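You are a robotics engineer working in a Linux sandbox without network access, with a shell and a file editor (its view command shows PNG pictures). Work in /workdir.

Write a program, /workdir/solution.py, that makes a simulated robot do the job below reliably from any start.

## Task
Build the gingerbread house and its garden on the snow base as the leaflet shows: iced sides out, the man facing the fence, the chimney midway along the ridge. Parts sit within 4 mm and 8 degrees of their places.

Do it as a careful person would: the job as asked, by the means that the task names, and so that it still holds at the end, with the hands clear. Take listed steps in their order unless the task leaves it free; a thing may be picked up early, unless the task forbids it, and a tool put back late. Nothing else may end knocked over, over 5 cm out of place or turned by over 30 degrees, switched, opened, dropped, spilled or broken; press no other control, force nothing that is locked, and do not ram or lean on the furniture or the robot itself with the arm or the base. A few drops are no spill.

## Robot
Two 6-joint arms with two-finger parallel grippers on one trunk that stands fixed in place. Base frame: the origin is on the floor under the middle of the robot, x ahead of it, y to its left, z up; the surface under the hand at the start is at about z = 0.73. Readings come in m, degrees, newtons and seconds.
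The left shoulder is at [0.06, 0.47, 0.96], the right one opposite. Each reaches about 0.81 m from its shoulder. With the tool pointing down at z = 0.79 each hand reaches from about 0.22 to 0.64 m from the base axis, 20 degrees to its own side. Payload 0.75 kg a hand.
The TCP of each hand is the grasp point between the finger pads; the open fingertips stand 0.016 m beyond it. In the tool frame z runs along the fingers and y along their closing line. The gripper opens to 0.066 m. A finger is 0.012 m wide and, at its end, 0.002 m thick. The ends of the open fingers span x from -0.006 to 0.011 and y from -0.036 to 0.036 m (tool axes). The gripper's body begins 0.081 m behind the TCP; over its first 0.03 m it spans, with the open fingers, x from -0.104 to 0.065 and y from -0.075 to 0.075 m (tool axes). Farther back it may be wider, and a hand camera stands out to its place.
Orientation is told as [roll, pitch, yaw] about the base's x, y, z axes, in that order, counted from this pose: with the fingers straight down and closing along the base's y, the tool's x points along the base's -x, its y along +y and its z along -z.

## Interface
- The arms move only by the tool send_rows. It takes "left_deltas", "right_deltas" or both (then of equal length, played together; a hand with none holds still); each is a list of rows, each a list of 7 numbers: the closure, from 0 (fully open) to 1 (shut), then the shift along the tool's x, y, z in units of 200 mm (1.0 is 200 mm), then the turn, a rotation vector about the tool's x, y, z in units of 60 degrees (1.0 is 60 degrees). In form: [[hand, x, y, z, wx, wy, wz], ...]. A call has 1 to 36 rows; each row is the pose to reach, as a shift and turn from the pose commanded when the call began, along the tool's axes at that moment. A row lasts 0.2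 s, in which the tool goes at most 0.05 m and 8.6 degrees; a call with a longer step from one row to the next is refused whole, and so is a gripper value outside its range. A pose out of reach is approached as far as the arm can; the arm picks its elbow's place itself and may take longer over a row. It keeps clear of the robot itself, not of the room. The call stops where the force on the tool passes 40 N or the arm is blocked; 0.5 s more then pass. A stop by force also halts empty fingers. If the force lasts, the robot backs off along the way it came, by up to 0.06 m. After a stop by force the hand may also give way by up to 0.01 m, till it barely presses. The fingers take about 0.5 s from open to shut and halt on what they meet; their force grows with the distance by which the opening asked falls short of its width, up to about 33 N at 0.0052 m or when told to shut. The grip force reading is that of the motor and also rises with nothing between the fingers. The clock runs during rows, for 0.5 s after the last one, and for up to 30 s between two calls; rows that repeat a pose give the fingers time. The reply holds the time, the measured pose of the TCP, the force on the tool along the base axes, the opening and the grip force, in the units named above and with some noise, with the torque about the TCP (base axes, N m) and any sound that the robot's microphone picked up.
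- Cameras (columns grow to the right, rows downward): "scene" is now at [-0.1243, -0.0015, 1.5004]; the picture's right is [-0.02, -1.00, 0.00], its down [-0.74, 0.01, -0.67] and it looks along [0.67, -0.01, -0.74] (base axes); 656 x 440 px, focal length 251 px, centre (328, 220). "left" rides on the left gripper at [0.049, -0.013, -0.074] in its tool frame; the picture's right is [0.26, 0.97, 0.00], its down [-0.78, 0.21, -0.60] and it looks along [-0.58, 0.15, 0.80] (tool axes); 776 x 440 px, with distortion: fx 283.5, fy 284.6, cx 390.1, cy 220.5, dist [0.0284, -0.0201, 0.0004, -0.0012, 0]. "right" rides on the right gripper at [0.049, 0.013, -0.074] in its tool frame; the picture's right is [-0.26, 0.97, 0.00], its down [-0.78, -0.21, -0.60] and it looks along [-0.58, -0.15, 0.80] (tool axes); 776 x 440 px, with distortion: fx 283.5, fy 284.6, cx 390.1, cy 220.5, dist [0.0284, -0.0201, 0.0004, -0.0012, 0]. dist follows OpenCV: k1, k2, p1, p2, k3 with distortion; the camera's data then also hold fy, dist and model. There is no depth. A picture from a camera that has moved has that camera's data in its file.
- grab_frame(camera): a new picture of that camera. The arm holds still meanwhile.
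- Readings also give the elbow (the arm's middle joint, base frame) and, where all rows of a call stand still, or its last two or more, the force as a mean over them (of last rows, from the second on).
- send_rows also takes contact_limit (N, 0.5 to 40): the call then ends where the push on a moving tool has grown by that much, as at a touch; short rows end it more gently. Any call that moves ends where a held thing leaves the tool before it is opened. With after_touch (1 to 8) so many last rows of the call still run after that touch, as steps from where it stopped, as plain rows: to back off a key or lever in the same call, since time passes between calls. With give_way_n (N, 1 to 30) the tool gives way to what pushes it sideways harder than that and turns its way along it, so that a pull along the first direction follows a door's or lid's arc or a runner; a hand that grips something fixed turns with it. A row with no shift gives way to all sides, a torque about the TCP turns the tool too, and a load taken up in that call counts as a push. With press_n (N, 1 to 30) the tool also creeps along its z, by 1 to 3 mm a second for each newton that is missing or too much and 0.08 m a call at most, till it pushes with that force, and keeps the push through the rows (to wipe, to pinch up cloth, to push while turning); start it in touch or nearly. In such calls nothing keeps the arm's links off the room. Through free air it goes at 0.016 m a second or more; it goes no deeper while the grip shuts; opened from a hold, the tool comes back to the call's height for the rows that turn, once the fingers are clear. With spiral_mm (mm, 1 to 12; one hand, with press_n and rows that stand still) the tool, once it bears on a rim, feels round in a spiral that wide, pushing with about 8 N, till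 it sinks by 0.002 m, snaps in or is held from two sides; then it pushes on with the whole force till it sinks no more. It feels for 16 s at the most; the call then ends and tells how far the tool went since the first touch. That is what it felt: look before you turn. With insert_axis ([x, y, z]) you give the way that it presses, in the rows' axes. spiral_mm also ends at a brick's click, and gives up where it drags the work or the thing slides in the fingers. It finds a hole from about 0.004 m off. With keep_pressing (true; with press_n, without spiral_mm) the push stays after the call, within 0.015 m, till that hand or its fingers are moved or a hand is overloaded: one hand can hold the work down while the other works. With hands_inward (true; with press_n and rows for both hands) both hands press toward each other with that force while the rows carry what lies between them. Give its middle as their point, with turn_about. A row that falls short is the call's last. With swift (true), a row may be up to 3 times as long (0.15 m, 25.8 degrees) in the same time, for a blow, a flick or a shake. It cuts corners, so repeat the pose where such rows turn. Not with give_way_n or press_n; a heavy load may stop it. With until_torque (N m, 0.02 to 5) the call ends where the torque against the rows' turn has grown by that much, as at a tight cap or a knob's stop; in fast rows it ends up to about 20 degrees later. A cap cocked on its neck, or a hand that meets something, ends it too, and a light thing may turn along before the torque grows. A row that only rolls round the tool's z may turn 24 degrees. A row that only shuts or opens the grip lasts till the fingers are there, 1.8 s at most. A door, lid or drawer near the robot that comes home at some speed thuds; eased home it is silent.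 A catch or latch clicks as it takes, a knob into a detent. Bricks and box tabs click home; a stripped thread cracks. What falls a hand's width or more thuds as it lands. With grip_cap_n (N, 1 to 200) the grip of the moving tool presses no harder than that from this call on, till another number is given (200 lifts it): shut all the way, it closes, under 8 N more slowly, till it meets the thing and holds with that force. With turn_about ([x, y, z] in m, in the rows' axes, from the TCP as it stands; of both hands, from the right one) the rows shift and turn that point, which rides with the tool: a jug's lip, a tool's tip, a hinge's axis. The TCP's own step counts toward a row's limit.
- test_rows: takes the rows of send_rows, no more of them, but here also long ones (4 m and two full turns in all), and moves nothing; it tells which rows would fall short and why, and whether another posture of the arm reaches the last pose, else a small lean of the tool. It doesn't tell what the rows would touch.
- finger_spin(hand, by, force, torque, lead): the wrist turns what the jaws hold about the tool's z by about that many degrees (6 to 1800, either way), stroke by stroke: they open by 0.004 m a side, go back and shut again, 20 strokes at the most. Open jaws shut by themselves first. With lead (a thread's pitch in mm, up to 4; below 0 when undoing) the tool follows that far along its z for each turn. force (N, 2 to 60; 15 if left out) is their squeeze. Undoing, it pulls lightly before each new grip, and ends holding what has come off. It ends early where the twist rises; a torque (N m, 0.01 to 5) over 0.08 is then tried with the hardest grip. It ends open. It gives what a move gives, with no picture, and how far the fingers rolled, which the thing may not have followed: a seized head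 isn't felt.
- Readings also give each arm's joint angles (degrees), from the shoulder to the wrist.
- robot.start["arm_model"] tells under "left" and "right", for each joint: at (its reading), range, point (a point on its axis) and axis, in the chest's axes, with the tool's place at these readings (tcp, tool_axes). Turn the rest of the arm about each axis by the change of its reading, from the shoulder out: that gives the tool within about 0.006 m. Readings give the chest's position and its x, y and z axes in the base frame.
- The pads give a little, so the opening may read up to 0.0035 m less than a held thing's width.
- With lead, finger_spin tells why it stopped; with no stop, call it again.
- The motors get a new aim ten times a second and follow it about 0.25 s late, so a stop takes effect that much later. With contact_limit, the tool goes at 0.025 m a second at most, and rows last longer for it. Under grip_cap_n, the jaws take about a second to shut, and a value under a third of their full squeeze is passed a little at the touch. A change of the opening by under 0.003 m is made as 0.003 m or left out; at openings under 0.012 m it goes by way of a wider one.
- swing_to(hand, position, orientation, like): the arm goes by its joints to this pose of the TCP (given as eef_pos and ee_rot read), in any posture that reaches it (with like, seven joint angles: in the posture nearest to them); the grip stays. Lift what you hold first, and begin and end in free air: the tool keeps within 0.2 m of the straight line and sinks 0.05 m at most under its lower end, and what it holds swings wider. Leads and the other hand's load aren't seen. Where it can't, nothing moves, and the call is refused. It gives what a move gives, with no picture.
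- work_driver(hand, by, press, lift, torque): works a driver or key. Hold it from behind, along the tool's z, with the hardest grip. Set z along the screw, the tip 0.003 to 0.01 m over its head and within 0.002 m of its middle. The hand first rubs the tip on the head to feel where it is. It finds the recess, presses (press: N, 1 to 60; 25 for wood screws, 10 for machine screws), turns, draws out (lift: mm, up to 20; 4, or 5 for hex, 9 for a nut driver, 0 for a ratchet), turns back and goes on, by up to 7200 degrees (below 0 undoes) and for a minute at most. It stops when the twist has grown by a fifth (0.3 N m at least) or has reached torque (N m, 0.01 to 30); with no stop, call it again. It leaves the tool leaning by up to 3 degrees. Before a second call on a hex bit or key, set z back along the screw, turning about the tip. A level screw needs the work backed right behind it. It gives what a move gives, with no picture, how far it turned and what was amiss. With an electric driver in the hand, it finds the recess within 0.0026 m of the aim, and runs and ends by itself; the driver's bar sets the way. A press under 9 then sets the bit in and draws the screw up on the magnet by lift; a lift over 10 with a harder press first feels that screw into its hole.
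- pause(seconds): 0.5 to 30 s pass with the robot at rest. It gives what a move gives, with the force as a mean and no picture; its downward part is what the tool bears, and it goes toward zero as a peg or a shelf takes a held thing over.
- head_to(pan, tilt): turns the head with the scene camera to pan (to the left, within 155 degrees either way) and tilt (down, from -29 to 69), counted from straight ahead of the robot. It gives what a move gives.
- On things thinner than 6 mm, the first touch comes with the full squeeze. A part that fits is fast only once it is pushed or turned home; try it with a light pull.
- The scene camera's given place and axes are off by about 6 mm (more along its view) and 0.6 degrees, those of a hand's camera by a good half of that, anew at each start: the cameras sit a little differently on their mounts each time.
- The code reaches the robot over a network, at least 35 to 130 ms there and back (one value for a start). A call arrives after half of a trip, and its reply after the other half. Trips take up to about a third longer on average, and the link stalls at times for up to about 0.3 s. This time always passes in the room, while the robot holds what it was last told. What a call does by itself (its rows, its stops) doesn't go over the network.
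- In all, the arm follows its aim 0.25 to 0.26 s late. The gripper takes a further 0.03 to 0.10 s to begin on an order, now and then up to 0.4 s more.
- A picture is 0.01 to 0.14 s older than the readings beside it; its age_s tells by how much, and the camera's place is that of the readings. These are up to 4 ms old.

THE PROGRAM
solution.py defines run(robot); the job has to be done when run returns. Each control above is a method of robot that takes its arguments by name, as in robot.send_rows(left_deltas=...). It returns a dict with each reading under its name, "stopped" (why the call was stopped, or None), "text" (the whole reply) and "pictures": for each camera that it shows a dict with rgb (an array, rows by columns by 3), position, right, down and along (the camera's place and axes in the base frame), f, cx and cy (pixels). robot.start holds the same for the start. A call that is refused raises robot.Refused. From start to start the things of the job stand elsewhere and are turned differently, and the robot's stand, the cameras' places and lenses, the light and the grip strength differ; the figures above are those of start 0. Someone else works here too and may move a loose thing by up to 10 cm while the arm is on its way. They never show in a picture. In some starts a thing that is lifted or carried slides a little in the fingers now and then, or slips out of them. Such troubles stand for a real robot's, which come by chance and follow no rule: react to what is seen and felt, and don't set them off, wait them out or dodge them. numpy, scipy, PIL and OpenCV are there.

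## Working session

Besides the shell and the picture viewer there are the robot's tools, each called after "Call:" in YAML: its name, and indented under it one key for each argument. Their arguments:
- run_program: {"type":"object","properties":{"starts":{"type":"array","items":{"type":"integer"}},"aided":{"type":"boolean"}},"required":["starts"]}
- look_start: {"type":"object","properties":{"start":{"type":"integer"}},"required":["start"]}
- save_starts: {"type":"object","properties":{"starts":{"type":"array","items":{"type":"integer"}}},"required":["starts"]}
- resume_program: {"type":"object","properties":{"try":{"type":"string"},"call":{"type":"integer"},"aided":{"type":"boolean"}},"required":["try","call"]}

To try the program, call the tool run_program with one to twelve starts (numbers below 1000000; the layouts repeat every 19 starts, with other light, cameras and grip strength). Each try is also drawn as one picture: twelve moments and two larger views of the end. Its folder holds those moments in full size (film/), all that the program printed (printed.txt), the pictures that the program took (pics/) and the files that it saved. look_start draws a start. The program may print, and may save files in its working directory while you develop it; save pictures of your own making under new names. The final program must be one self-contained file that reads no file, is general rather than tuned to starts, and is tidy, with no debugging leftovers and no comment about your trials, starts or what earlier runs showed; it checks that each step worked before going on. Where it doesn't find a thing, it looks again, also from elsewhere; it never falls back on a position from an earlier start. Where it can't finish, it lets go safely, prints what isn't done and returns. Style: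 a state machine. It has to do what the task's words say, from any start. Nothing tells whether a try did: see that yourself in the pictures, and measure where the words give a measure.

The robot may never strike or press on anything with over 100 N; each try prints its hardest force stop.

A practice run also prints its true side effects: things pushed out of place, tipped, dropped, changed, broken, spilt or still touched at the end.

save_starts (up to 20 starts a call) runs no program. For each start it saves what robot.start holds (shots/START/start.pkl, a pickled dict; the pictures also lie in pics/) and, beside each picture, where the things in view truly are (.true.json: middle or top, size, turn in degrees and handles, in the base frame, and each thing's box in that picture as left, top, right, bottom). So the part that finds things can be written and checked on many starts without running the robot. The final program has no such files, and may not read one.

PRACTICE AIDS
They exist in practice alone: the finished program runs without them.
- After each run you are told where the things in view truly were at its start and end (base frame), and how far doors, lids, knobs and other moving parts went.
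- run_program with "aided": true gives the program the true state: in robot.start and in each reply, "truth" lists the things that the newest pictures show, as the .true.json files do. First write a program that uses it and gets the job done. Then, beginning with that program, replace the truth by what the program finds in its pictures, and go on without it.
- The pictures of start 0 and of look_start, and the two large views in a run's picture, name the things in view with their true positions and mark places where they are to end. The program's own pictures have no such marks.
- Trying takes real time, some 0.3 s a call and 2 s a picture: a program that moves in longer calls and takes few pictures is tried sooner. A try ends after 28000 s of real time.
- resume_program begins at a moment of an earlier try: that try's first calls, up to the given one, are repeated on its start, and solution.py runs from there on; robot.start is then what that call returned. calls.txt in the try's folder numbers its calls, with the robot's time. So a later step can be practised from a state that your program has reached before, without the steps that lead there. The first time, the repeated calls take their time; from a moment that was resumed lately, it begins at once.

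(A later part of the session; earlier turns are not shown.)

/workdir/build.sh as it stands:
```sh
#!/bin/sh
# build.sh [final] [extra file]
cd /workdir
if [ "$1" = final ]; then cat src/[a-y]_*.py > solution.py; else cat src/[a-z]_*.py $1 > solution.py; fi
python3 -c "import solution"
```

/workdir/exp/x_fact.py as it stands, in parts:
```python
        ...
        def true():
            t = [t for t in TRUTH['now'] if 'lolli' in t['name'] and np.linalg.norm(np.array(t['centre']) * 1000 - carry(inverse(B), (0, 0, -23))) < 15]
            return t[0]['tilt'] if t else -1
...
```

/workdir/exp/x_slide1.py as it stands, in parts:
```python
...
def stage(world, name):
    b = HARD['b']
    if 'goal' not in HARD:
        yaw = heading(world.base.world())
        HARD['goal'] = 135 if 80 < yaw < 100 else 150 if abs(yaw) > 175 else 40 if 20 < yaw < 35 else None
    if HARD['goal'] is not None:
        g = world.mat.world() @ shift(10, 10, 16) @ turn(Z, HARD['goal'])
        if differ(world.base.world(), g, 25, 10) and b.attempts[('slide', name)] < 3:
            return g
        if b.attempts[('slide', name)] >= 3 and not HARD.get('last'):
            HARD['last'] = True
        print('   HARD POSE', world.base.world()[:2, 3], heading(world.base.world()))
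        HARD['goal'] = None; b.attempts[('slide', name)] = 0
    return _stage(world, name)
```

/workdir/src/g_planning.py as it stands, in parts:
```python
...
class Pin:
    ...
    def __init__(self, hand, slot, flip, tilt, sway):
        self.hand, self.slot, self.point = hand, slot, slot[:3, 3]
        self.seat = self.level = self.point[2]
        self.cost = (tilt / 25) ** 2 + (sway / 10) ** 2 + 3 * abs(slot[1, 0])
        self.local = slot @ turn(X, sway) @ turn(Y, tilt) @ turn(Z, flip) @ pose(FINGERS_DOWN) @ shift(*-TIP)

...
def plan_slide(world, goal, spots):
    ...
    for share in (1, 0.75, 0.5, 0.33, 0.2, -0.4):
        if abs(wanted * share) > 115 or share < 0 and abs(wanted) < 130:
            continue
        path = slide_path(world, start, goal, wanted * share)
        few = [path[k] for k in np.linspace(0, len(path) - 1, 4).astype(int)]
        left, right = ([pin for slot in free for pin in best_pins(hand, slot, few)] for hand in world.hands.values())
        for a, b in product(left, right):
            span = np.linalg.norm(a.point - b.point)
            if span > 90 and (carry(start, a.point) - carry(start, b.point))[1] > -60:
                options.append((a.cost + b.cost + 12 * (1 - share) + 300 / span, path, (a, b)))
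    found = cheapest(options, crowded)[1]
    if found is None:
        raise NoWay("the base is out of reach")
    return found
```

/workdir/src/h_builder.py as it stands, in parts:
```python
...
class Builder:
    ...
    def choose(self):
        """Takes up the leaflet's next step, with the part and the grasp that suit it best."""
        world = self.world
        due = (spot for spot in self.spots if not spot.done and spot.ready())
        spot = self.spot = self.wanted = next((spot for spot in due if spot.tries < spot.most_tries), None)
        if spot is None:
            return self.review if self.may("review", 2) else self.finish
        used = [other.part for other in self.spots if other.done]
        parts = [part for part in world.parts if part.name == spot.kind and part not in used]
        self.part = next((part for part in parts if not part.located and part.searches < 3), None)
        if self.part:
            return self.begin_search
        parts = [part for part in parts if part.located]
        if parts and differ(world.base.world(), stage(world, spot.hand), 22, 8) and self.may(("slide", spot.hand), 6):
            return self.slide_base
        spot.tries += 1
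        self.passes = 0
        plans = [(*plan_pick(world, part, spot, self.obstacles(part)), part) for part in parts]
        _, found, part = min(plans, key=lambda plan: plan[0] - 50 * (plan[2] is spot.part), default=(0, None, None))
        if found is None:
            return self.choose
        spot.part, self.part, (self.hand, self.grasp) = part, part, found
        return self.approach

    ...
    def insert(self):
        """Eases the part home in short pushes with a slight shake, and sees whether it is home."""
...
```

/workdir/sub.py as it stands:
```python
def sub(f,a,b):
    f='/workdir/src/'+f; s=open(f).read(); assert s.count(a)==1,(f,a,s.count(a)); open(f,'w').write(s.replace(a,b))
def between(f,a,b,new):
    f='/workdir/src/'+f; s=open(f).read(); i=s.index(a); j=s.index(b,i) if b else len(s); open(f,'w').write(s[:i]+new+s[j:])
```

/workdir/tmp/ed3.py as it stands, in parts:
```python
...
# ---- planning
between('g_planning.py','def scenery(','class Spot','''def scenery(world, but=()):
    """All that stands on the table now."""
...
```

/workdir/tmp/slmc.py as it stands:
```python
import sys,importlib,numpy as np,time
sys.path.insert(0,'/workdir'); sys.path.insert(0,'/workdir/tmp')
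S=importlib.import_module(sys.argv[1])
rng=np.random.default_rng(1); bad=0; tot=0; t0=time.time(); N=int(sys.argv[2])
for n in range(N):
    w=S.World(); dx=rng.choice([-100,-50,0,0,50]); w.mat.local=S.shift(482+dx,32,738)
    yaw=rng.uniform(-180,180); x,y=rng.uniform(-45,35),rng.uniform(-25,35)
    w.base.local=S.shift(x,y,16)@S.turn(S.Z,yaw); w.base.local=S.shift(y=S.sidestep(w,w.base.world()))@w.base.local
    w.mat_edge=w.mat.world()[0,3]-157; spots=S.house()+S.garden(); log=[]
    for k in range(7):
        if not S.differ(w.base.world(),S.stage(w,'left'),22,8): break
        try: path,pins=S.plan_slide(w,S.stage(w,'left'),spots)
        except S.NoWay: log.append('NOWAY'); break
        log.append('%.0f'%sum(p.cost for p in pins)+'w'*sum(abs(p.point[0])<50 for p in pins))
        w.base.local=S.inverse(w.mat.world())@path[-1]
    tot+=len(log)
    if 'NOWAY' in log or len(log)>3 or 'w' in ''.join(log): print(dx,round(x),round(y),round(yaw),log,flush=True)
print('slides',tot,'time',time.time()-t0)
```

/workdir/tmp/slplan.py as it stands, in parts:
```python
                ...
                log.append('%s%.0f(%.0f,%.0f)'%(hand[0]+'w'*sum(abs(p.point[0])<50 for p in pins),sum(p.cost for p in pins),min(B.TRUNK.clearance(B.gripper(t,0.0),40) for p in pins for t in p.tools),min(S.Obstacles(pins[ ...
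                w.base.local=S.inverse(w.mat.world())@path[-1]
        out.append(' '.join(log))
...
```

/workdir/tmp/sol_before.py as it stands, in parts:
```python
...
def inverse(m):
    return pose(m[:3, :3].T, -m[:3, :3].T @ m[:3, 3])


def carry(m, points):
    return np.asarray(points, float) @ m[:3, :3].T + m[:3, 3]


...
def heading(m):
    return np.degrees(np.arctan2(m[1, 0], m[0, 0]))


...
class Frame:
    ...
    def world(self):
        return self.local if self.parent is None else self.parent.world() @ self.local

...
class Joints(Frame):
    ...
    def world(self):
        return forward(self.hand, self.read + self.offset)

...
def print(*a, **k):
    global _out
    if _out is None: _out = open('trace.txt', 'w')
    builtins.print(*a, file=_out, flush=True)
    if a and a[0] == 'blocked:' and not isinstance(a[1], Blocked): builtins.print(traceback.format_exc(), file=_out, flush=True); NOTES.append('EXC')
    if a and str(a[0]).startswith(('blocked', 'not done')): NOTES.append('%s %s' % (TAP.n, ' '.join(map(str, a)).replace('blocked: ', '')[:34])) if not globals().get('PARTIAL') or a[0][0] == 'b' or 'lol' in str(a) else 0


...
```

View /workdir/tmp/m.png

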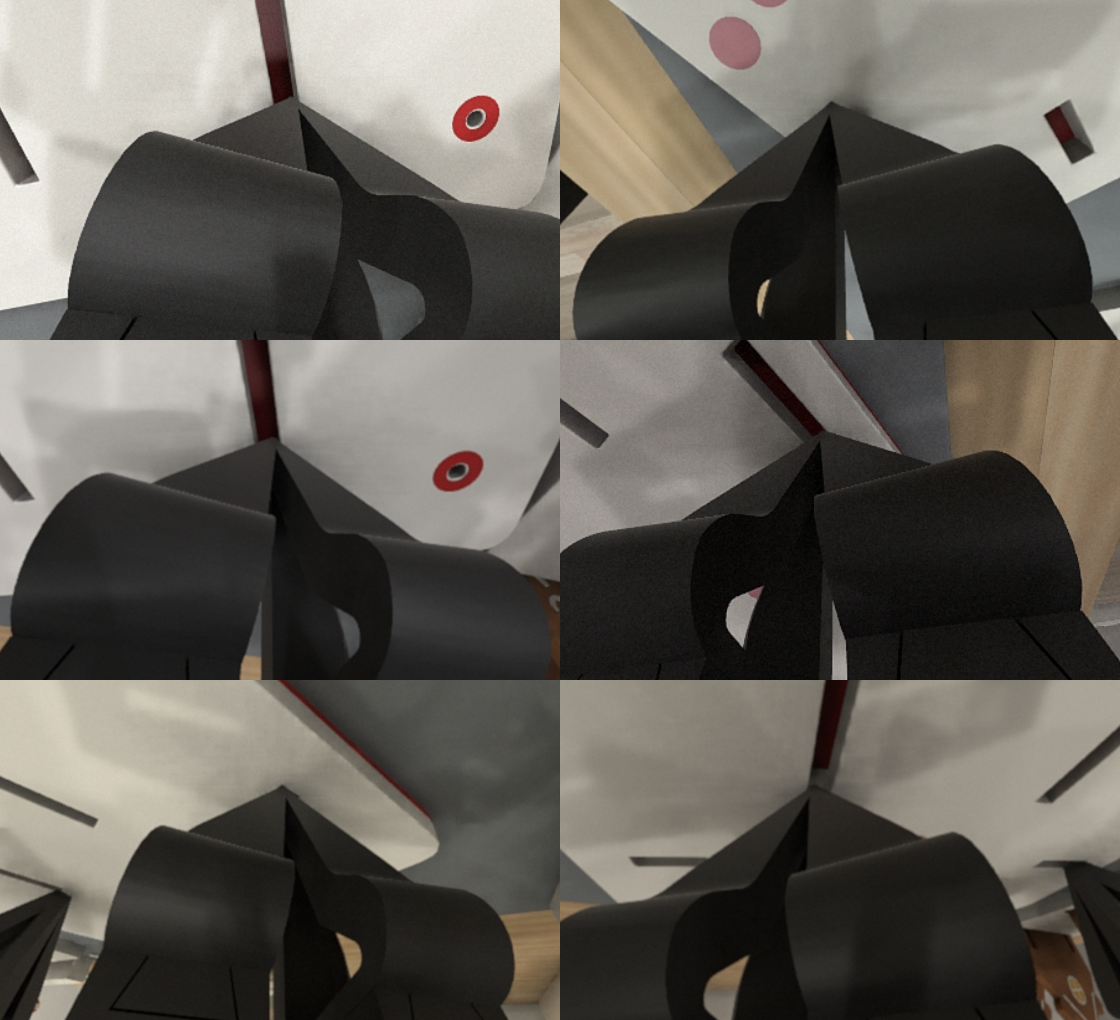

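```bash
cd /workdir && cat > tmp/e.py <<'E'
import sys; sys.path.insert(0,'/workdir')
from sub import *
sub('g_planning.py',''' + (sway / 10) ** 2 + 3 * abs(slot[1, 0])
''',''' + (sway / 10) ** 2
''')
sub('g_planning.py','''            if span > 90 and (carry(start, a.point) - carry(start, b.point))[1] > -60:
                options.append((a.cost + b.cost + 12 * (1 - share) + 300 / span, path, (a, b)))
''','''            if span > 100 and (carry(start, a.point) - carry(start, b.point))[1] > -60:
                crosswise = abs(a.slot[:, 0] @ b.slot[:, 1])  # tips in such slots tend to ride out in a long turn
                cost = a.cost + b.cost + 12 * (1 - share) + 300 / span + crosswise * (6 + (wanted * share / 18) ** 2)
                options.append((cost, path, (a, b)))
''')
s=open('/workdir/tmp/slplan.py').read()
s=s.replace("w.base.local=S.inverse(w.mat.world())@path[-1]","w.base.local=S.inverse(w.mat.world())@path[-1]; log[-1]+='>%.0f'%S.heading(path[-1])")
open('/workdir/tmp/slplan.py','w').write(s)
s=open('/workdir/tmp/slmc.py').read()
s=s.replace("w.base.local=S.inverse(w.mat.world())@path[-1]","w.base.local=S.inverse(w.mat.world())@path[-1]; log[-1]+='>%.0f'%S.heading(path[-1])")
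open('/workdir/tmp/slmc.py','w').write(s)
E
python3 tmp/e.py && ./build.sh && (timeout 570 python3 tmp/slplan.py > tmp/d1.txt 2>&1 & timeout 570 python3 tmp/slmc.py solution 50 > tmp/d2.txt 2>&1; wait; cat tmp/d1.txt; echo; cat tmp/d2.txt)
```

```text
0 edge 325 l4(40,45)>4 l5(24,38)>-43 l3(40,40)>-90 r2(40,46)>-38
1 edge 375 l1(40,57)>-90 r3(40,40)>-38
2 edge 325 l1(40,46)>-90 r2(40,46)>-38
3 edge 377 l7(40,60)>31 l4(27,52)>-9 l7(40,29)>-90 r3(40,46)>-38
4 edge 375 l1(40,46)>-90 r3(40,40)>-38
5 edge 325 l5(21,45)>-90 r2(40,46)>-38
6 edge 325 l1(40,46)>-90 r2(40,46)>-38
7 edge 225 l1(40,40)>-90 r2(40,46)>-38
8 edge 325 l5(40,33)>-90 r2(40,46)>-38
9 edge 325 lw2(40,60)>-13 l3(16,34)>-39 l4(40,40)>-90 r2(40,46)>-38
10 edge 325 l4(40,44)>-90 r2(40,46)>-38
11 edge 325 l6(40,44)>-90 r2(40,46)>-38
12 edge 325 l1(40,46)>-90 r2(40,46)>-38
13 edge 275 l1(16,45)>-136 l1(40,46)>-90 r2(40,46)>-38
14 edge 325 lw1(40,51)>4 l5(24,38)>-43 l3(40,40)>-90 r2(40,46)>-38
15 edge 225 l1(40,46)>-90 r2(40,46)>-38
16 edge 324 l1(40,46)>-90 r2(40,46)>-38
17 edge 275 l1(40,46)>-90 r2(40,46)>-38
18 edge 325 l3(40,38)>-90 r2(40,46)>-38

0 -33 32 162 ['3w>-176', '5>-90']
-50 -2 -8 81 ['3>25', '3>2', '6>-44', '3>-90']
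50 -30 -20 109 ['12>141', '4w>167', '3w>-173', '5>-90']
-50 25 3 130 ['3w>158', '3w>-180', '6>-90']
-50 -22 -12 121 ['3>61', '3>11', '3>-9', '7>-90']
50 27 0 -6 ['3w>-34', '5>-90']
0 26 15 118 ['5w>148', '4w>173', '2w>-168', '4>-90']
0 7 1 81 ['3>25', '3>2', '6>-44', '3>-90']
-50 6 24 132 ['3w>160', '2w>-178', '5>-90']
50 11 -17 95 ['9>130', '4w>158', '3w>-180', '9>-90']
0 22 19 31 ['1w>7', '5>-42', '3>-90']
50 16 11 105 ['5w>138', '4w>164', '3w>-175', '6>-90']
0 10 5 150 ['4w>174', '2w>-167', '4>-90']
50 -33 33 9 ['2w>-11', '7>-90']
50 10 6 45 ['3w>18', '4>-18', '6>-90']
slides 103 time 295.52265763282776
```

```bash
cd /workdir && sed -i 's/self.may(("slide", spot.hand), 6)/self.may(("slide", spot.hand), 9)/' src/h_builder.py && sed -i 's/< 3:$/< 4:/; s/>= 3 and not/>= 4 and not/' exp/x_slide1.py && ./build.sh exp/x_slide1.py
```

```text
(no output)
```

Call:
run_program:
  starts: [285,288,293,294,279,280]
  aided: true

```text
start 285: the program ran to its end; ended at 216 s after 134 calls; force stops 0; side effects: none; picture: runs/055_start285/film.png
truly, at the start (base frame, m): snow base middle [0.443, 0.009, 0.746], turned 50.0 degrees; gingerbread side wall middle [0.357, 0.335, 0.776], turned -90.0 degrees; gingerbread side wall middle [0.409, 0.335, 0.776], turned -90.0 degrees; gingerbread front gable middle [0.617, 0.335, 0.797], turned -90.0 degrees; gingerbread back gable middle [0.565, 0.335, 0.797], turned -90.0 degrees; gingerbread roof panel middle [0.461, 0.335, 0.784], turned -90.0 degrees; gingerbread roof panel middle [0.513, 0.335, 0.784], turned -90.0 degrees; gingerbread chimney middle [0.567, -0.325, 0.773], turned -89.0 degrees; forked tree half middle [0.432, -0.235, 0.771], turned -90.0 degrees; pointed tree half middle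 [0.497, -0.235, 0.774], turned -90.0 degrees; forked tree half middle [0.432, -0.325, 0.771], turned -90.0 degrees; pointed tree half middle [0.497, -0.325, 0.774], turned -90.0 degrees; gingerbread fence middle [0.367, -0.231, 0.76], turned -90.0 degrees; gingerbread fence middle [0.367, -0.329, 0.76], turned -90.0 degrees; gingerbread man middle [0.562, -0.223, 0.771], turned -90.0 degrees; red lollipop middle [0.603, -0.312, 0.754], turned -153.0 degrees
truly, at the end (base frame, m): snow base middle [0.427, 0.107, 0.746], turned -91.0 degrees; gingerbread side wall middle [0.464, 0.151, 0.782], turned 179.0 degrees; gingerbread side wall middle [0.409, 0.335, 0.776], turned -90.0 degrees; gingerbread front gable middle [0.617, 0.335, 0.797], turned -90.0 degrees; gingerbread back gable middle [0.565, 0.335, 0.797], turned -90.0 degrees; gingerbread roof panel middle [0.461, 0.335, 0.784], turned -90.0 degrees; gingerbread roof panel middle [0.513, 0.335, 0.784], turned -90.0 degrees; gingerbread chimney middle [0.567, -0.325, 0.773], turned -89.0 degrees; forked tree half middle [0.432, -0.235, 0.771], turned -90.0 degrees; pointed tree half middle [0.497, -0.235, 0.774], turned -90.0 degrees; forked tree half middle [0.432, -0.325, 0.771], turned -90.0 degrees; pointed tree half middle [0.497, -0.325, 0.774], turned -90.0 degrees; gingerbread fence middle [0.367, -0.231, 0.76], turned -90.0 degrees; gingerbread fence middle [0.367, -0.329, 0.76], turned -90.0 degrees; gingerbread man middle [0.562, -0.223, 0.771], turned -90.0 degrees; red lollipop middle [0.603, -0.312, 0.754], turned -153.0 degrees
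NOTES 133 not done: right lollipop; 133 not done: left lollipop
OFF [] calls 134 t 215.6 real 385 cpu 29

start 288: the program ran to its end; ended at 499 s after 312 calls; force stops 0; side effects: none; picture: runs/055_start288/film.png
truly, at the start (base frame, m): snow base middle [0.546, 0.036, 0.746], turned 90.0 degrees; gingerbread side wall middle [0.409, 0.327, 0.776], turned -90.0 degrees; gingerbread side wall middle [0.461, 0.327, 0.776], turned -90.0 degrees; gingerbread front gable middle [0.669, 0.327, 0.797], turned -90.0 degrees; gingerbread back gable middle [0.617, 0.327, 0.797], turned -90.0 degrees; gingerbread roof panel middle [0.513, 0.327, 0.784], turned -90.0 degrees; gingerbread roof panel middle [0.565, 0.327, 0.784], turned -90.0 degrees; gingerbread chimney middle [0.617, -0.333, 0.773], turned -90.0 degrees; forked tree half middle [0.482, -0.243, 0.771], turned -90.0 degrees; pointed tree half middle [0.547, -0.243, 0.774], turned -90.0 degrees; forked tree half middle [0.482, -0.333, 0.771], turned -90.0 degrees; pointed tree half middle [0.547, -0.333, 0.774], turned -90.0 degrees; gingerbread fence middle [0.417, -0.239, 0.76], turned -90.0 degrees; gingerbread fence middle [0.417, -0.337, 0.76], turned -90.0 degrees; gingerbread man middle [0.612, -0.231, 0.771], turned -90.0 degrees; red lollipop middle [0.679, -0.323, 0.772], turned -90.0 degrees
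truly, at the end (base frame, m): snow base middle [0.445, 0.107, 0.746], turned -91.0 degrees; gingerbread side wall middle [0.409, 0.331, 0.776], turned -90.0 degrees; gingerbread side wall middle [0.481, 0.151, 0.782], turned 179.0 degrees; gingerbread front gable middle [0.669, 0.331, 0.797], turned -90.0 degrees; gingerbread back gable middle [0.617, 0.331, 0.797], turned -90.0 degrees; gingerbread roof panel middle [0.507, 0.331, 0.784], turned -90.0 degrees; gingerbread roof panel middle [0.559, 0.331, 0.784], turned -90.0 degrees; gingerbread chimney middle [0.618, -0.329, 0.773], turned -90.0 degrees; forked tree half middle [0.484, -0.239, 0.771], turned -90.0 degrees; pointed tree half middle [0.549, -0.239, 0.774], turned -90.0 degrees; forked tree half middle [0.484, -0.329, 0.771], turned -90.0 degrees; pointed tree half middle [0.548, -0.329, 0.774], turned -90.0 degrees; gingerbread fence middle [0.419, -0.235, 0.76], turned -90.0 degrees; gingerbread fence middle [0.419, -0.333, 0.76], turned -90.0 degrees; gingerbread man middle [0.613, -0.227, 0.771], turned -90.0 degrees; red lollipop middle [0.681, -0.319, 0.772], turned -90.0 degrees
NOTES 210 surv None; 311 not done: right lollipop; 311 not done: left lollipop
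OFF [] calls 312 t 498.7 real 852 cpu 67

start 293: the program ran to its end; ended at 169 s after 100 calls; force stops 0; side effects: none; picture: runs/055_start293/film.png
truly, at the start (base frame, m): snow base middle [0.489, 0.014, 0.746], turned -22.0 degrees; gingerbread side wall middle [0.357, 0.335, 0.776], turned -90.0 degrees; gingerbread side wall middle [0.409, 0.335, 0.776], turned -90.0 degrees; gingerbread front gable middle [0.617, 0.335, 0.797], turned -90.0 degrees; gingerbread back gable middle [0.565, 0.335, 0.797], turned -90.0 degrees; gingerbread roof panel middle [0.461, 0.335, 0.784], turned -90.0 degrees; gingerbread roof panel middle [0.513, 0.335, 0.784], turned -90.0 degrees; gingerbread chimney middle [0.567, -0.325, 0.773], turned -90.0 degrees; forked tree half middle [0.432, -0.235, 0.771], turned -90.0 degrees; pointed tree half middle [0.497, -0.235, 0.774], turned -90.0 degrees; forked tree half middle [0.432, -0.325, 0.771], turned -90.0 degrees; pointed tree half middle [0.497, -0.325, 0.774], turned -90.0 degrees; gingerbread fence middle [0.367, -0.231, 0.76], turned -90.0 degrees; gingerbread fence middle [0.367, -0.329, 0.76], turned -90.0 degrees; gingerbread man middle [0.562, -0.223, 0.771], turned -90.0 degrees; red lollipop middle [0.629, -0.315, 0.772], turned -90.0 degrees
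truly, at the end (base frame, m): snow base middle [0.428, 0.106, 0.746], turned -87.0 degrees; gingerbread side wall middle [0.357, 0.335, 0.776], turned -90.0 degrees; gingerbread side wall middle [0.461, 0.153, 0.782], turned -177.0 degrees; gingerbread front gable middle [0.617, 0.335, 0.797], turned -90.0 degrees; gingerbread back gable middle [0.565, 0.335, 0.797], turned -90.0 degrees; gingerbread roof panel middle [0.461, 0.335, 0.784], turned -90.0 degrees; gingerbread roof panel middle [0.513, 0.335, 0.784], turned -90.0 degrees; gingerbread chimney middle [0.567, -0.325, 0.773], turned -90.0 degrees; forked tree half middle [0.432, -0.235, 0.771], turned -90.0 degrees; pointed tree half middle [0.497, -0.235, 0.774], turned -90.0 degrees; forked tree half middle [0.432, -0.325, 0.771], turned -90.0 degrees; pointed tree half middle [0.497, -0.325, 0.774], turned -90.0 degrees; gingerbread fence middle [0.367, -0.231, 0.76], turned -90.0 degrees; gingerbread fence middle [0.367, -0.329, 0.76], turned -90.0 degrees; gingerbread man middle [0.562, -0.223, 0.771], turned -90.0 degrees; red lollipop middle [0.629, -0.315, 0.772], turned -90.0 degrees
NOTES 99 not done: right lollipop; 99 not done: left lollipop
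OFF [] calls 100 t 168.9 real 302 cpu 21

start 294: the program ran to its end; ended at 224 s after 139 calls; force stops 0; side effects: none; picture: runs/055_start294/film.png
truly, at the start (base frame, m): snow base middle [0.5, 0.067, 0.746], turned 6.0 degrees; gingerbread side wall middle [0.357, 0.335, 0.776], turned -90.0 degrees; gingerbread side wall middle [0.409, 0.335, 0.776], turned -90.0 degrees; gingerbread front gable middle [0.617, 0.335, 0.797], turned -90.0 degrees; gingerbread back gable middle [0.565, 0.335, 0.797], turned -90.0 degrees; gingerbread roof panel middle [0.461, 0.335, 0.784], turned -90.0 degrees; gingerbread roof panel middle [0.513, 0.335, 0.784], turned -90.0 degrees; gingerbread chimney middle [0.567, -0.325, 0.773], turned -90.0 degrees; forked tree half middle [0.432, -0.235, 0.771], turned -90.0 degrees; pointed tree half middle [0.497, -0.235, 0.774], turned -90.0 degrees; forked tree half middle [0.432, -0.325, 0.771], turned -90.0 degrees; pointed tree half middle [0.497, -0.325, 0.774], turned -90.0 degrees; gingerbread fence middle [0.367, -0.231, 0.76], turned -90.0 degrees; gingerbread fence middle [0.367, -0.329, 0.76], turned -90.0 degrees; gingerbread man middle [0.562, -0.223, 0.771], turned -90.0 degrees; red lollipop middle [0.649, -0.316, 0.759], turned 101.0 degrees
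truly, at the end (base frame, m): snow base middle [0.432, 0.11, 0.746], turned -86.0 degrees; gingerbread side wall middle [0.465, 0.156, 0.782], turned -176.0 degrees; gingerbread side wall middle [0.409, 0.335, 0.776], turned -90.0 degrees; gingerbread front gable middle [0.617, 0.335, 0.797], turned -90.0 degrees; gingerbread back gable middle [0.565, 0.335, 0.797], turned -90.0 degrees; gingerbread roof panel middle [0.461, 0.335, 0.784], turned -90.0 degrees; gingerbread roof panel middle [0.513, 0.34, 0.784], turned -91.0 degrees; gingerbread chimney middle [0.567, -0.325, 0.773], turned -90.0 degrees; forked tree half middle [0.432, -0.235, 0.771], turned -90.0 degrees; pointed tree half middle [0.497, -0.235, 0.774], turned -90.0 degrees; forked tree half middle [0.432, -0.325, 0.771], turned -90.0 degrees; pointed tree half middle [0.497, -0.325, 0.774], turned -90.0 degrees; gingerbread fence middle [0.367, -0.231, 0.76], turned -90.0 degrees; gingerbread fence middle [0.367, -0.329, 0.76], turned -90.0 degrees; gingerbread man middle [0.562, -0.223, 0.771], turned -90.0 degrees; red lollipop middle [0.624, -0.14, 0.749], turned 84.0 degrees
NOTES 138 not done: right lollipop; 138 not done: left lollipop
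OFF [] calls 139 t 224.1 real 406 cpu 29

start 279: the program ran to its end; ended at 278 s after 169 calls; force stops 0; side effects: none; picture: runs/055_start279/film.png
truly, at the start (base frame, m): snow base middle [0.366, -0.037, 0.746], turned 178.0 degrees; gingerbread side wall middle [0.307, 0.335, 0.776], turned -90.0 degrees; gingerbread side wall middle [0.359, 0.335, 0.776], turned -90.0 degrees; gingerbread front gable middle [0.567, 0.335, 0.797], turned -90.0 degrees; gingerbread back gable middle [0.515, 0.335, 0.797], turned -90.0 degrees; gingerbread roof panel middle [0.411, 0.335, 0.784], turned -90.0 degrees; gingerbread roof panel middle [0.463, 0.335, 0.784], turned -90.0 degrees; gingerbread chimney middle [0.517, -0.325, 0.773], turned -90.0 degrees; forked tree half middle [0.382, -0.235, 0.771], turned -90.0 degrees; pointed tree half middle [0.447, -0.235, 0.774], turned -90.0 degrees; forked tree half middle [0.382, -0.325, 0.771], turned -90.0 degrees; pointed tree half middle [0.447, -0.325, 0.774], turned -90.0 degrees; gingerbread fence middle [0.317, -0.231, 0.76], turned -90.0 degrees; gingerbread fence middle [0.317, -0.329, 0.76], turned -90.0 degrees; gingerbread man middle [0.512, -0.223, 0.771], turned -90.0 degrees; red lollipop middle [0.594, -0.324, 0.772], turned 41.0 degrees
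truly, at the end (base frame, m): snow base middle [0.425, 0.111, 0.746], turned -91.0 degrees; gingerbread side wall middle [0.307, 0.335, 0.776], turned -90.0 degrees; gingerbread side wall middle [0.46, 0.156, 0.782], turned 179.0 degrees; gingerbread front gable middle [0.567, 0.335, 0.797], turned -90.0 degrees; gingerbread back gable middle [0.515, 0.335, 0.797], turned -90.0 degrees; gingerbread roof panel middle [0.411, 0.335, 0.784], turned -90.0 degrees; gingerbread roof panel middle [0.463, 0.335, 0.784], turned -90.0 degrees; gingerbread chimney middle [0.517, -0.325, 0.773], turned -90.0 degrees; forked tree half middle [0.382, -0.235, 0.771], turned -90.0 degrees; pointed tree half middle [0.447, -0.235, 0.774], turned -90.0 degrees; forked tree half middle [0.382, -0.325, 0.771], turned -90.0 degrees; pointed tree half middle [0.447, -0.325, 0.774], turned -90.0 degrees; gingerbread fence middle [0.317, -0.231, 0.76], turned -90.0 degrees; gingerbread fence middle [0.317, -0.329, 0.76], turned -90.0 degrees; gingerbread man middle [0.512, -0.223, 0.771], turned -90.0 degrees; red lollipop middle [0.594, -0.324, 0.772], turned 41.0 degrees
NOTES 168 not done: right lollipop; 168 not done: left lollipop
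OFF [] calls 169 t 277.9 real 517 cpu 35

start 280: the program ran to its end; ended at 319 s after 183 calls; force stops 0; side effects: none; picture: runs/055_start280/film.png
truly, at the start (base frame, m): snow base middle [0.464, 0.005, 0.746], turned 27.0 degrees; gingerbread side wall middle [0.357, 0.335, 0.776], turned -90.0 degrees; gingerbread side wall middle [0.409, 0.335, 0.776], turned -90.0 degrees; gingerbread front gable middle [0.617, 0.335, 0.797], turned -90.0 degrees; gingerbread back gable middle [0.565, 0.335, 0.797], turned -90.0 degrees; gingerbread roof panel middle [0.461, 0.335, 0.784], turned -90.0 degrees; gingerbread roof panel middle [0.513, 0.335, 0.784], turned -90.0 degrees; gingerbread chimney middle [0.567, -0.325, 0.773], turned -90.0 degrees; forked tree half middle [0.432, -0.235, 0.771], turned -90.0 degrees; pointed tree half middle [0.497, -0.235, 0.774], turned -90.0 degrees; forked tree half middle [0.432, -0.325, 0.771], turned -90.0 degrees; pointed tree half middle [0.497, -0.325, 0.774], turned -90.0 degrees; gingerbread fence middle [0.367, -0.231, 0.76], turned -90.0 degrees; gingerbread fence middle [0.367, -0.329, 0.76], turned -90.0 degrees; gingerbread man middle [0.562, -0.223, 0.771], turned -90.0 degrees; red lollipop middle [0.613, -0.341, 0.752], turned 71.0 degrees
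truly, at the end (base frame, m): snow base middle [0.438, 0.114, 0.746], turned -85.0 degrees; gingerbread side wall middle [0.47, 0.162, 0.782], turned -175.0 degrees; gingerbread side wall middle [0.41, 0.335, 0.776], turned -90.0 degrees; gingerbread front gable middle [0.618, 0.335, 0.797], turned -90.0 degrees; gingerbread back gable middle [0.566, 0.335, 0.797], turned -90.0 degrees; gingerbread roof panel middle [0.462, 0.335, 0.784], turned -90.0 degrees; gingerbread roof panel middle [0.514, 0.335, 0.784], turned -90.0 degrees; gingerbread chimney middle [0.567, -0.325, 0.773], turned -90.0 degrees; forked tree half middle [0.432, -0.235, 0.771], turned -90.0 degrees; pointed tree half middle [0.497, -0.235, 0.774], turned -90.0 degrees; forked tree half middle [0.432, -0.325, 0.771], turned -90.0 degrees; pointed tree half middle [0.497, -0.325, 0.774], turned -90.0 degrees; gingerbread fence middle [0.367, -0.231, 0.76], turned -90.0 degrees; gingerbread fence middle [0.367, -0.329, 0.76], turned -90.0 degrees; gingerbread man middle [0.562, -0.223, 0.771], turned -90.0 degrees; red lollipop middle [0.613, -0.341, 0.752], turned 71.0 degrees
NOTES 20 surv None; 182 not done: right lollipop; 182 not done: left lollipop
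OFF [] calls 183 t 319.1 real 569 cpu 54
```

```bash
cd /workdir && for s in 288 294 279 280 285; do echo "== $s"; grep -E "DRAG|HARD|^SURVEY|blocked|^BACK|^    base" runs/055_start$s/trace.txt | sed 's/seat/s/; s/\.0//g' | cut -c1-130; done
```

```text
== 288
SURVEY [None] call 0 t=0 real=0 cpu=0
    base [552.4  31.7 755.3   0.2   0.1  89.7] [([0.546, 036, 0.746], 90)]
   DRAG 33 True [[106, -40], [-106, -40]] s [-6.1 -4.5] now [-3.1 -2.5] goal [553.3  30.2] 112
   DRAG 36 True [[106, -40], [-106, -40]] s [-6.1 -4.5] now [-3.8 -2.8] goal [552.2  20.6] 118
    base [555.6  32.5 755.4   0.3  -0.1 110.8] [([0.548, 039, 0.746], 111)]
   DRAG 61 False [[106, -40], [-45, 51]] s [-2.1 -6.3] now [ 1.2 -5.7] goal [552.8  30.7] 134
    base [555.   33.  754.2   0.3  -0.  116.3] [([0.548, 039, 0.746], 117)]
   DRAG 83 True [[106, -40], [-45, 51]] s [-6.5 -6.2] now [-2.6 -5.4] goal [553.6  30.3] 134
   DRAG 86 True [[106, -40], [-45, 51]] s [-6.5 -6.2] now [-1.1 -3.1] goal [560.9  40.2] 144
    base [542.3  25.7 753.5   0.2  -0.1 125.4] [([0.536, 031, 0.746], 126)]
   HARD POSE [542.3  25.7] 125.4023834266724
   DRAG 114 True [[68, -95], [-45, 51]] s [-6.3 -3.9] now [-3.8 -3. ] goal [454.   78.1] 154
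   DRAG 117 True [[68, -95], [-45, 51]] s [-6.3 -3.9] now [-3.3 -2.8] goal [444.3  81.4] 157
    base [456.4  76.9 753.1   0.2  -0.2 154.4] [([0.448, 081, 0.746], 155)]
   DRAG 142 True [[-68, -95], [45, 51]] s [-5.6 -4.4] now [-3.8 -1.2] goal [453.6  96.1] 177
   DRAG 145 True [[-68, -95], [45, 51]] s [-5.6 -4.4] now [-3.5 -0.8] goal [451.1  98.5] -170
    base [447.1 103.  753.2   0.2  -0.2 170.9] [([0.439, 0.107, 0.746], 171)]
   DRAG 169 True [[-68, -95], [45, 51]] s [-6.5 -6.2] now [-8.5 -5.4] goal [453.4  95.5] -169
   DRAG 172 True [[-68, -95], [45, 51]] s [-6.5 -6.2] now [-8.3 -5.5] goal [458.7  90.5] -165
    base [ 451.6   98.4  753.6   -0.1    0.2 -169.3] [([0.443, 0.103, 0.746], -169)]
   DRAG 205 False [[-68, -95], [106, -40]] s [-5.7 -5.6] now [ 1.3 -2.7] goal [453.7  95.7] -90
    base [453.7  95.7 753.5   0.    0.2 -90. ] [([0.445, 087, 0.746], -116)]
SURVEY [left wall] call 210 t=332 real=608 cpu=44
    base [ 452.1   81.7  753.6   -0.1    0.2 -116.1] [([0.445, 087, 0.746], -116)]
   DRAG 244 True [[-106, -40], [106, -40]] s [-6.5 -6.5] now [-2.8 -2.3] goal [453.6  97.5] -90
    base [ 443.5   96.   753.3    0.     0.2 -102.4] [([0.436, 0.101, 0.746], -102)]
   DRAG 266 True [[-106, -40], [106, -40]] s [-6.5 -6.4] now [-3.4 -4.2] goal [453.4  97. ] -90
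   DRAG 269 True [[-106, -40], [106, -40]] s [-6.5 -6.4] now [-3.6 -4.2] goal [457.7  93.7] -82
    base [453.4 102.5 753.4   0.2   0.2 -92. ] [([0.445, 0.107, 0.746], -91)]
== 294
SURVEY [None] call 0 t=0 real=0 cpu=0
    base [496.9  65.8 752.9   0.1   0.1   5.7] [([0.5, 067, 0.746], 6)]
   DRAG 37 True [[45, 51], [-68, -95]] s [-6.  -6.5] now [-3.7 -7.1] goal [424.7 111.2] -13
   DRAG 40 True [[45, 51], [-68, -95]] s [-6.  -6.5] now [-5.1 -9.2] goal [417.8 115. ] -15
    base [426.4 110.  751.1  -0.    0.  -12.8] [([0.43, 0.11, 0.746], -13)]
   DRAG 64 True [[-106, -40], [68, -95]] s [-4.7 -6.5] now [-3.3 -2.3] goal [424.4  81.4] -39
   DRAG 67 True [[-106, -40], [68, -95]] s [-4.7 -6.5] now [-3.5 -1.5] goal [428.7  78.9] -46
    base [422.6  80.2 750.5   0.2   0.1 -35.6] [([0.426, 081, 0.746], -35)]
   DRAG 93 True [[-106, -40], [106, -40]] s [-6.5 -4.7] now [-7.5 -2.2] goal [424.6 110.3] -90
   DRAG 96 True [[-106, -40], [106, -40]] s [-6.5 -4.7] now [-7.3 -2.8] goal [420.3 112. ] -94
    base [428.5 109.  750.7   0.1   0.1 -86.7] [([0.432, 0.11, 0.746], -86)]
== 279
SURVEY [None] call 0 t=0 real=0 cpu=0
    base [366.1 -37.5 752.5   0.4  -0.1 177.8] [([0.366, -037, 0.746], 178)]
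   DRAG 35 True [[106, -40], [-106, -40]] s [-6.5 -6.5] now [-8.1 -5.1] goal [445.3  43.7] 150
   DRAG 38 True [[106, -40], [-106, -40]] s [-6.5 -6.5] now [-7.8 -4.9] goal [453.9  53.1] 146
    base [445.   40.5 751.8   0.3   0.1 151. ] [([0.445, 04, 0.746], 151)]
   HARD POSE [445.   40.5] 150.96688871376284
   DRAG 65 True [[68, -95], [-45, 51]] s [-6.5 -6.1] now [-7.2 -4.7] goal [424.9 110.9] 175
   DRAG 68 True [[68, -95], [-45, 51]] s [-6.5 -6.1] now [-6.7 -2.3] goal [423.5 118.9] 178
    base [425.8 107.9 751.7   0.3   0.1 173.6] [([0.426, 0.108, 0.746], 173)]
   DRAG 92 True [[-68, -95], [45, 51]] s [-6.5 -6.4] now [-7.8 -5.3] goal [425.2 110.7] -167
   DRAG 95 True [[-68, -95], [45, 51]] s [-6.5 -6.4] now [-7.6 -4.8] goal [432.8 103.5] -162
    base [ 422.7  113.4  751.8   -0.3   -0.2 -166.5] [([0.423, 0.114, 0.746], -167)]
   DRAG 124 True [[-106, -40], [106, -40]] s [-6.5 -4.8] now [-7.  -3.2] goal [425.2 110.6] -90
   DRAG 127 True [[-106, -40], [106, -40]] s [-6.5 -4.8] now [-7.4 -3.4] goal [424.2 108.4] -86
    base [424.9 111.4 751.7  -0.3   0.1 -90.7] [([0.425, 0.111, 0.746], -91)]
== 280
SURVEY [None] call 0 t=0 real=0 cpu=0
    base [467.1   7.7 754.2  -0.    0.2  27.7] [([0.464, 005, 0.746], 27)]
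    base [467.1   7.7 754.2  -0.    0.2  27.7] [([0.464, 005, 0.746], 27)]
SURVEY [left wall] call 20 t=48 real=60 cpu=9
    base [466.1   7.7 754.2   0.1   0.4  27.8] [([0.464, 005, 0.746], 27)]
   DRAG 53 True [[45, 51], [-68, -95]] s [-3.9 -6.2] now [-1.7 -6.5] goal [497.6  46.2] 40
   DRAG 56 True [[45, 51], [-68, -95]] s [-3.9 -6.2] now [-1.6 -6.2] goal [508.8  61.7] 47
    base [496.9  47.8 753.1   0.    0.2  38.1] [([0.494, 045, 0.746], 38)]
   HARD POSE [496.9  47.8] 38.117177215562755
   DRAG 80 True [[45, 51], [-68, -95]] s [-3.1 -6.2] now [-2.4 -5.9] goal [425.2 111.8] 12
   DRAG 83 True [[45, 51], [-68, -95]] s [-3.1 -6.2] now [-2.4 -5.4] goal [418.4 116.7] 8
    base [430.  109.3 752.9  -0.    0.2  16.4] [([0.428, 0.107, 0.746], 16)]
   DRAG 108 True [[106, -40], [-68, -95]] s [-5.4 -6.2] now [-3.4 -6. ] goal [425.5 112.3] -5
   DRAG 111 True [[106, -40], [-68, -95]] s [-5.4 -6.2] now [-3.3 -5.7] goal [421.3 116.8] -15
    base [423.5 117.2 753.5  -0.2   0.1  -9.1] [([0.421, 0.114, 0.746], -9)]
   DRAG 141 True [[-106, -40], [68, -95]] s [-4.1 -5.5] now [-2.8 -9.4] goal [425.  111.9] -90
   DRAG 144 True [[-106, -40], [68, -95]] s [-4.1 -5.5] now [ -3.4 -10.1] goal [411.  117.7] -100
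    base [440.7 116.8 752.8  -0.   -0.3 -84.6] [([0.438, 0.114, 0.746], -85)]
== 285
SURVEY [None] call 0 t=0 real=0 cpu=0
    base [444.4  14.1 754.4   0.    0.1  51.1] [([0.443, 009, 0.746], 50)]
   DRAG 35 True [[106, -40], [-106, -40]] s [-6.4 -6.5] now [-3.9 -3.6] goal [425. 112.] 5
   DRAG 38 True [[106, -40], [-106, -40]] s [-6.4 -6.5] now [-4.2 -3. ] goal [416.3 113.2] -2
    base [423.  113.7 754.5  -0.1   0.4   2.4] [([0.423, 0.109, 0.746], 2)]
   DRAG 65 True [[106, -40], [-68, -95]] s [-6.5 -6.3] now [-5.9 -5.6] goal [424.8  83.5] -44
   DRAG 68 True [[106, -40], [-68, -95]] s [-6.5 -6.3] now [-5.6 -5.2] goal [418.5  73.7] -54
    base [416.2  81.3 754.4  -0.1   0.3 -48.9] [([0.415, 076, 0.746], -50)]
   DRAG 92 True [[-106, -40], [106, -40]] s [-6.5 -5. ] now [-6.  -2.9] goal [424.3 112.1] -90
   DRAG 95 True [[-106, -40], [106, -40]] s [-6.5 -5. ] now [-6.4 -4. ] goal [423.6 118.6] -97
    base [426.7 113.3 754.   -0.1   0.1 -90.5] [([0.427, 0.107, 0.746], -91)]
```

```bash
cd /workdir && sed -n 14,22p runs/055_start280/trace.txt | cut -c1-170; python3 show.py 055_start280 20 1 1 - 
```

```text
    base [467.1   7.7 754.2  -0.    0.2  27.7] [([0.464, 0.005, 0.746], 27.0)]
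CHOOSE [None] call 18 t=40 real=48 cpu=6
SLIDE_BASE [left wall] call 18 t=40 real=48 cpu=6
      base NO | #20l e-2 q0.43 s138 z0.8 d3.0/0.3
    base [467.1   7.7 754.2  -0.    0.2  27.7] [([0.464, 0.005, 0.746], 27.0)]
SURVEY [left wall] call 20 t=48 real=60 cpu=9
      mat ok | #23s e38 q0.95 s46 z1.5 d16.1/0.5
      plate rack ok | #23s e18 q0.83 s19 z0.9 d0.7/0.1
      garden rack ok | #23s e28 q0.96 s40 z1.7 d1.3/0.2
```

View /workdir/tmp/m.png

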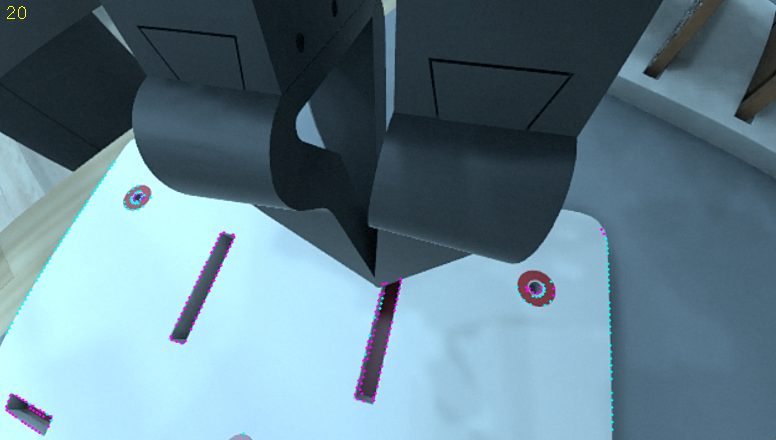

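```bash
cd /workdir && cp -r src old/src_055 && ./build.sh && timeout 500 python3 exp/dry.py 50 -117 1 2>&1 | tail -3 | cut -c1-200; grep -n "lollipop\]" tmp/trace.txt | cut -c1-70 | tail -32 | tr '\n' ';'; python3 - <<'E'
import json,glob,numpy as np
for n in range(19):
    out=[]
    for f in glob.glob(f'/workdir/shots/{n}/pics/*.true.json'):
        T=json.load(open(f))['things']
        out+=[tuple(t['centre']) for t in T if 'lolli' in t['name']]
    print(n,set(out),end=' | ')
E
```

```text
NOTES 442 hand lolli; 456 hand lolli; 561 not done: left lollipop
OFF [] calls 562 t 728.9 real 71 cpu 72
320:APPROACH [right lollipop] call 459 t=608 real=30 cpu=32;321:GRIP [right lollipop] call 466 t=614 real=31 cpu=32;323:STEER [right lollipop] call 473 t=621 real=31 cpu=32;324:BRING [right lollipop] call 473 t=621 real=31 cpu=32;325:POST [right lollipop] call 475 t=628 real=31 cpu=33;327:ALIGN [right lollipop] call 480 t=639 real=32 cpu=33;332:BALANCE [right lollipop] call 487 t=644 real=32 cpu=33;342:RELEASE [right lollipop] call 495 t=650 real=32 cpu=34;344:INSPECT [right lollipop] call 497 t=653 real=32 cpu=34;346:CHOOSE [right lollipop] call 499 t=653 real=32 cpu=34;347:CHOOSE [left lollipop] call 499 t=653 real=34 cpu=35;348:CHOOSE [left lollipop] call 499 t=653 real=35 cpu=37;349:CHOOSE [left lollipop] call 499 t=653 real=37 cpu=38;350:CHOOSE [left lollipop] call 499 t=653 real=39 cpu=40;351:CHOOSE [left lollipop] call 499 t=653 real=40 cpu=42;352:CHOOSE [left lollipop] call 499 t=653 real=42 cpu=43;353:CHOOSE [left lollipop] call 499 t=653 real=44 cpu=45;354:CHOOSE [left lollipop] call 499 t=653 real=45 cpu=47;355:CHOOSE [left lollipop] call 499 t=653 real=47 cpu=48;356:CHOOSE [left lollipop] call 499 t=653 real=49 cpu=50;357:CHOOSE [left lollipop] call 499 t=653 real=50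 cpu=52;358:CHOOSE [left lollipop] call 499 t=653 real=52 cpu=53;359:CHOOSE [left lollipop] call 499 t=653 real=54 cpu=55;360:CHOOSE [left lollipop] call 499 t=653 real=55 cpu=57;361:CHOOSE [left lollipop] call 499 t=653 real=57 cpu=58;362:CHOOSE [left lollipop] call 499 t=653 real=59 cpu=60;363:CHOOSE [left lollipop] call 499 t=653 real=60 cpu=62;364:CHOOSE [left lollipop] call 499 t=653 real=62 cpu=63;365:CHOOSE [left lollipop] call 499 t=653 real=64 cpu=65;366:CHOOSE [left lollipop] call 499 t=653 real=65 cpu=66;367:CHOOSE [left lollipop] call 499 t=653 real=67 cpu=68;368:CHOOSE [left lollipop] call 499 t=653 real=68 cpu=70;0 {(0.603, -0.312, 0.754)} | 1 {(0.689, -0.209, 0.741)} | 2 {(0.629, -0.315, 0.772)} | 3 {(0.679, -0.323, 0.772)} | 4 {(0.679, -0.315, 0.772)} | 5 {(0.629, -0.315, 0.772)} | 6 {(0.629, -0.315, 0.772)} | 7 {(0.529, -0.315, 0.772)} | 8 {(0.629, -0.315, 0.772)} | 9 {(0.649, -0.316, 0.759)} | 10 {(0.629, -0.315, 0.772)} | 11 {(0.644, -0.148, 0.741)} | 12 {(0.629, -0.315, 0.772)} | 13 {(0.594, -0.324, 0.772)} | 14 {(0.629, -0.25, 0.772)} | 15 {(0.514, -0.342, 0.749)} | 16 {(0.649, -0.311, 0.759)} | 17 {(0.593, -0.341, 0.741)} | 18 {(0.629, -0.315, 0.772)} | 
```

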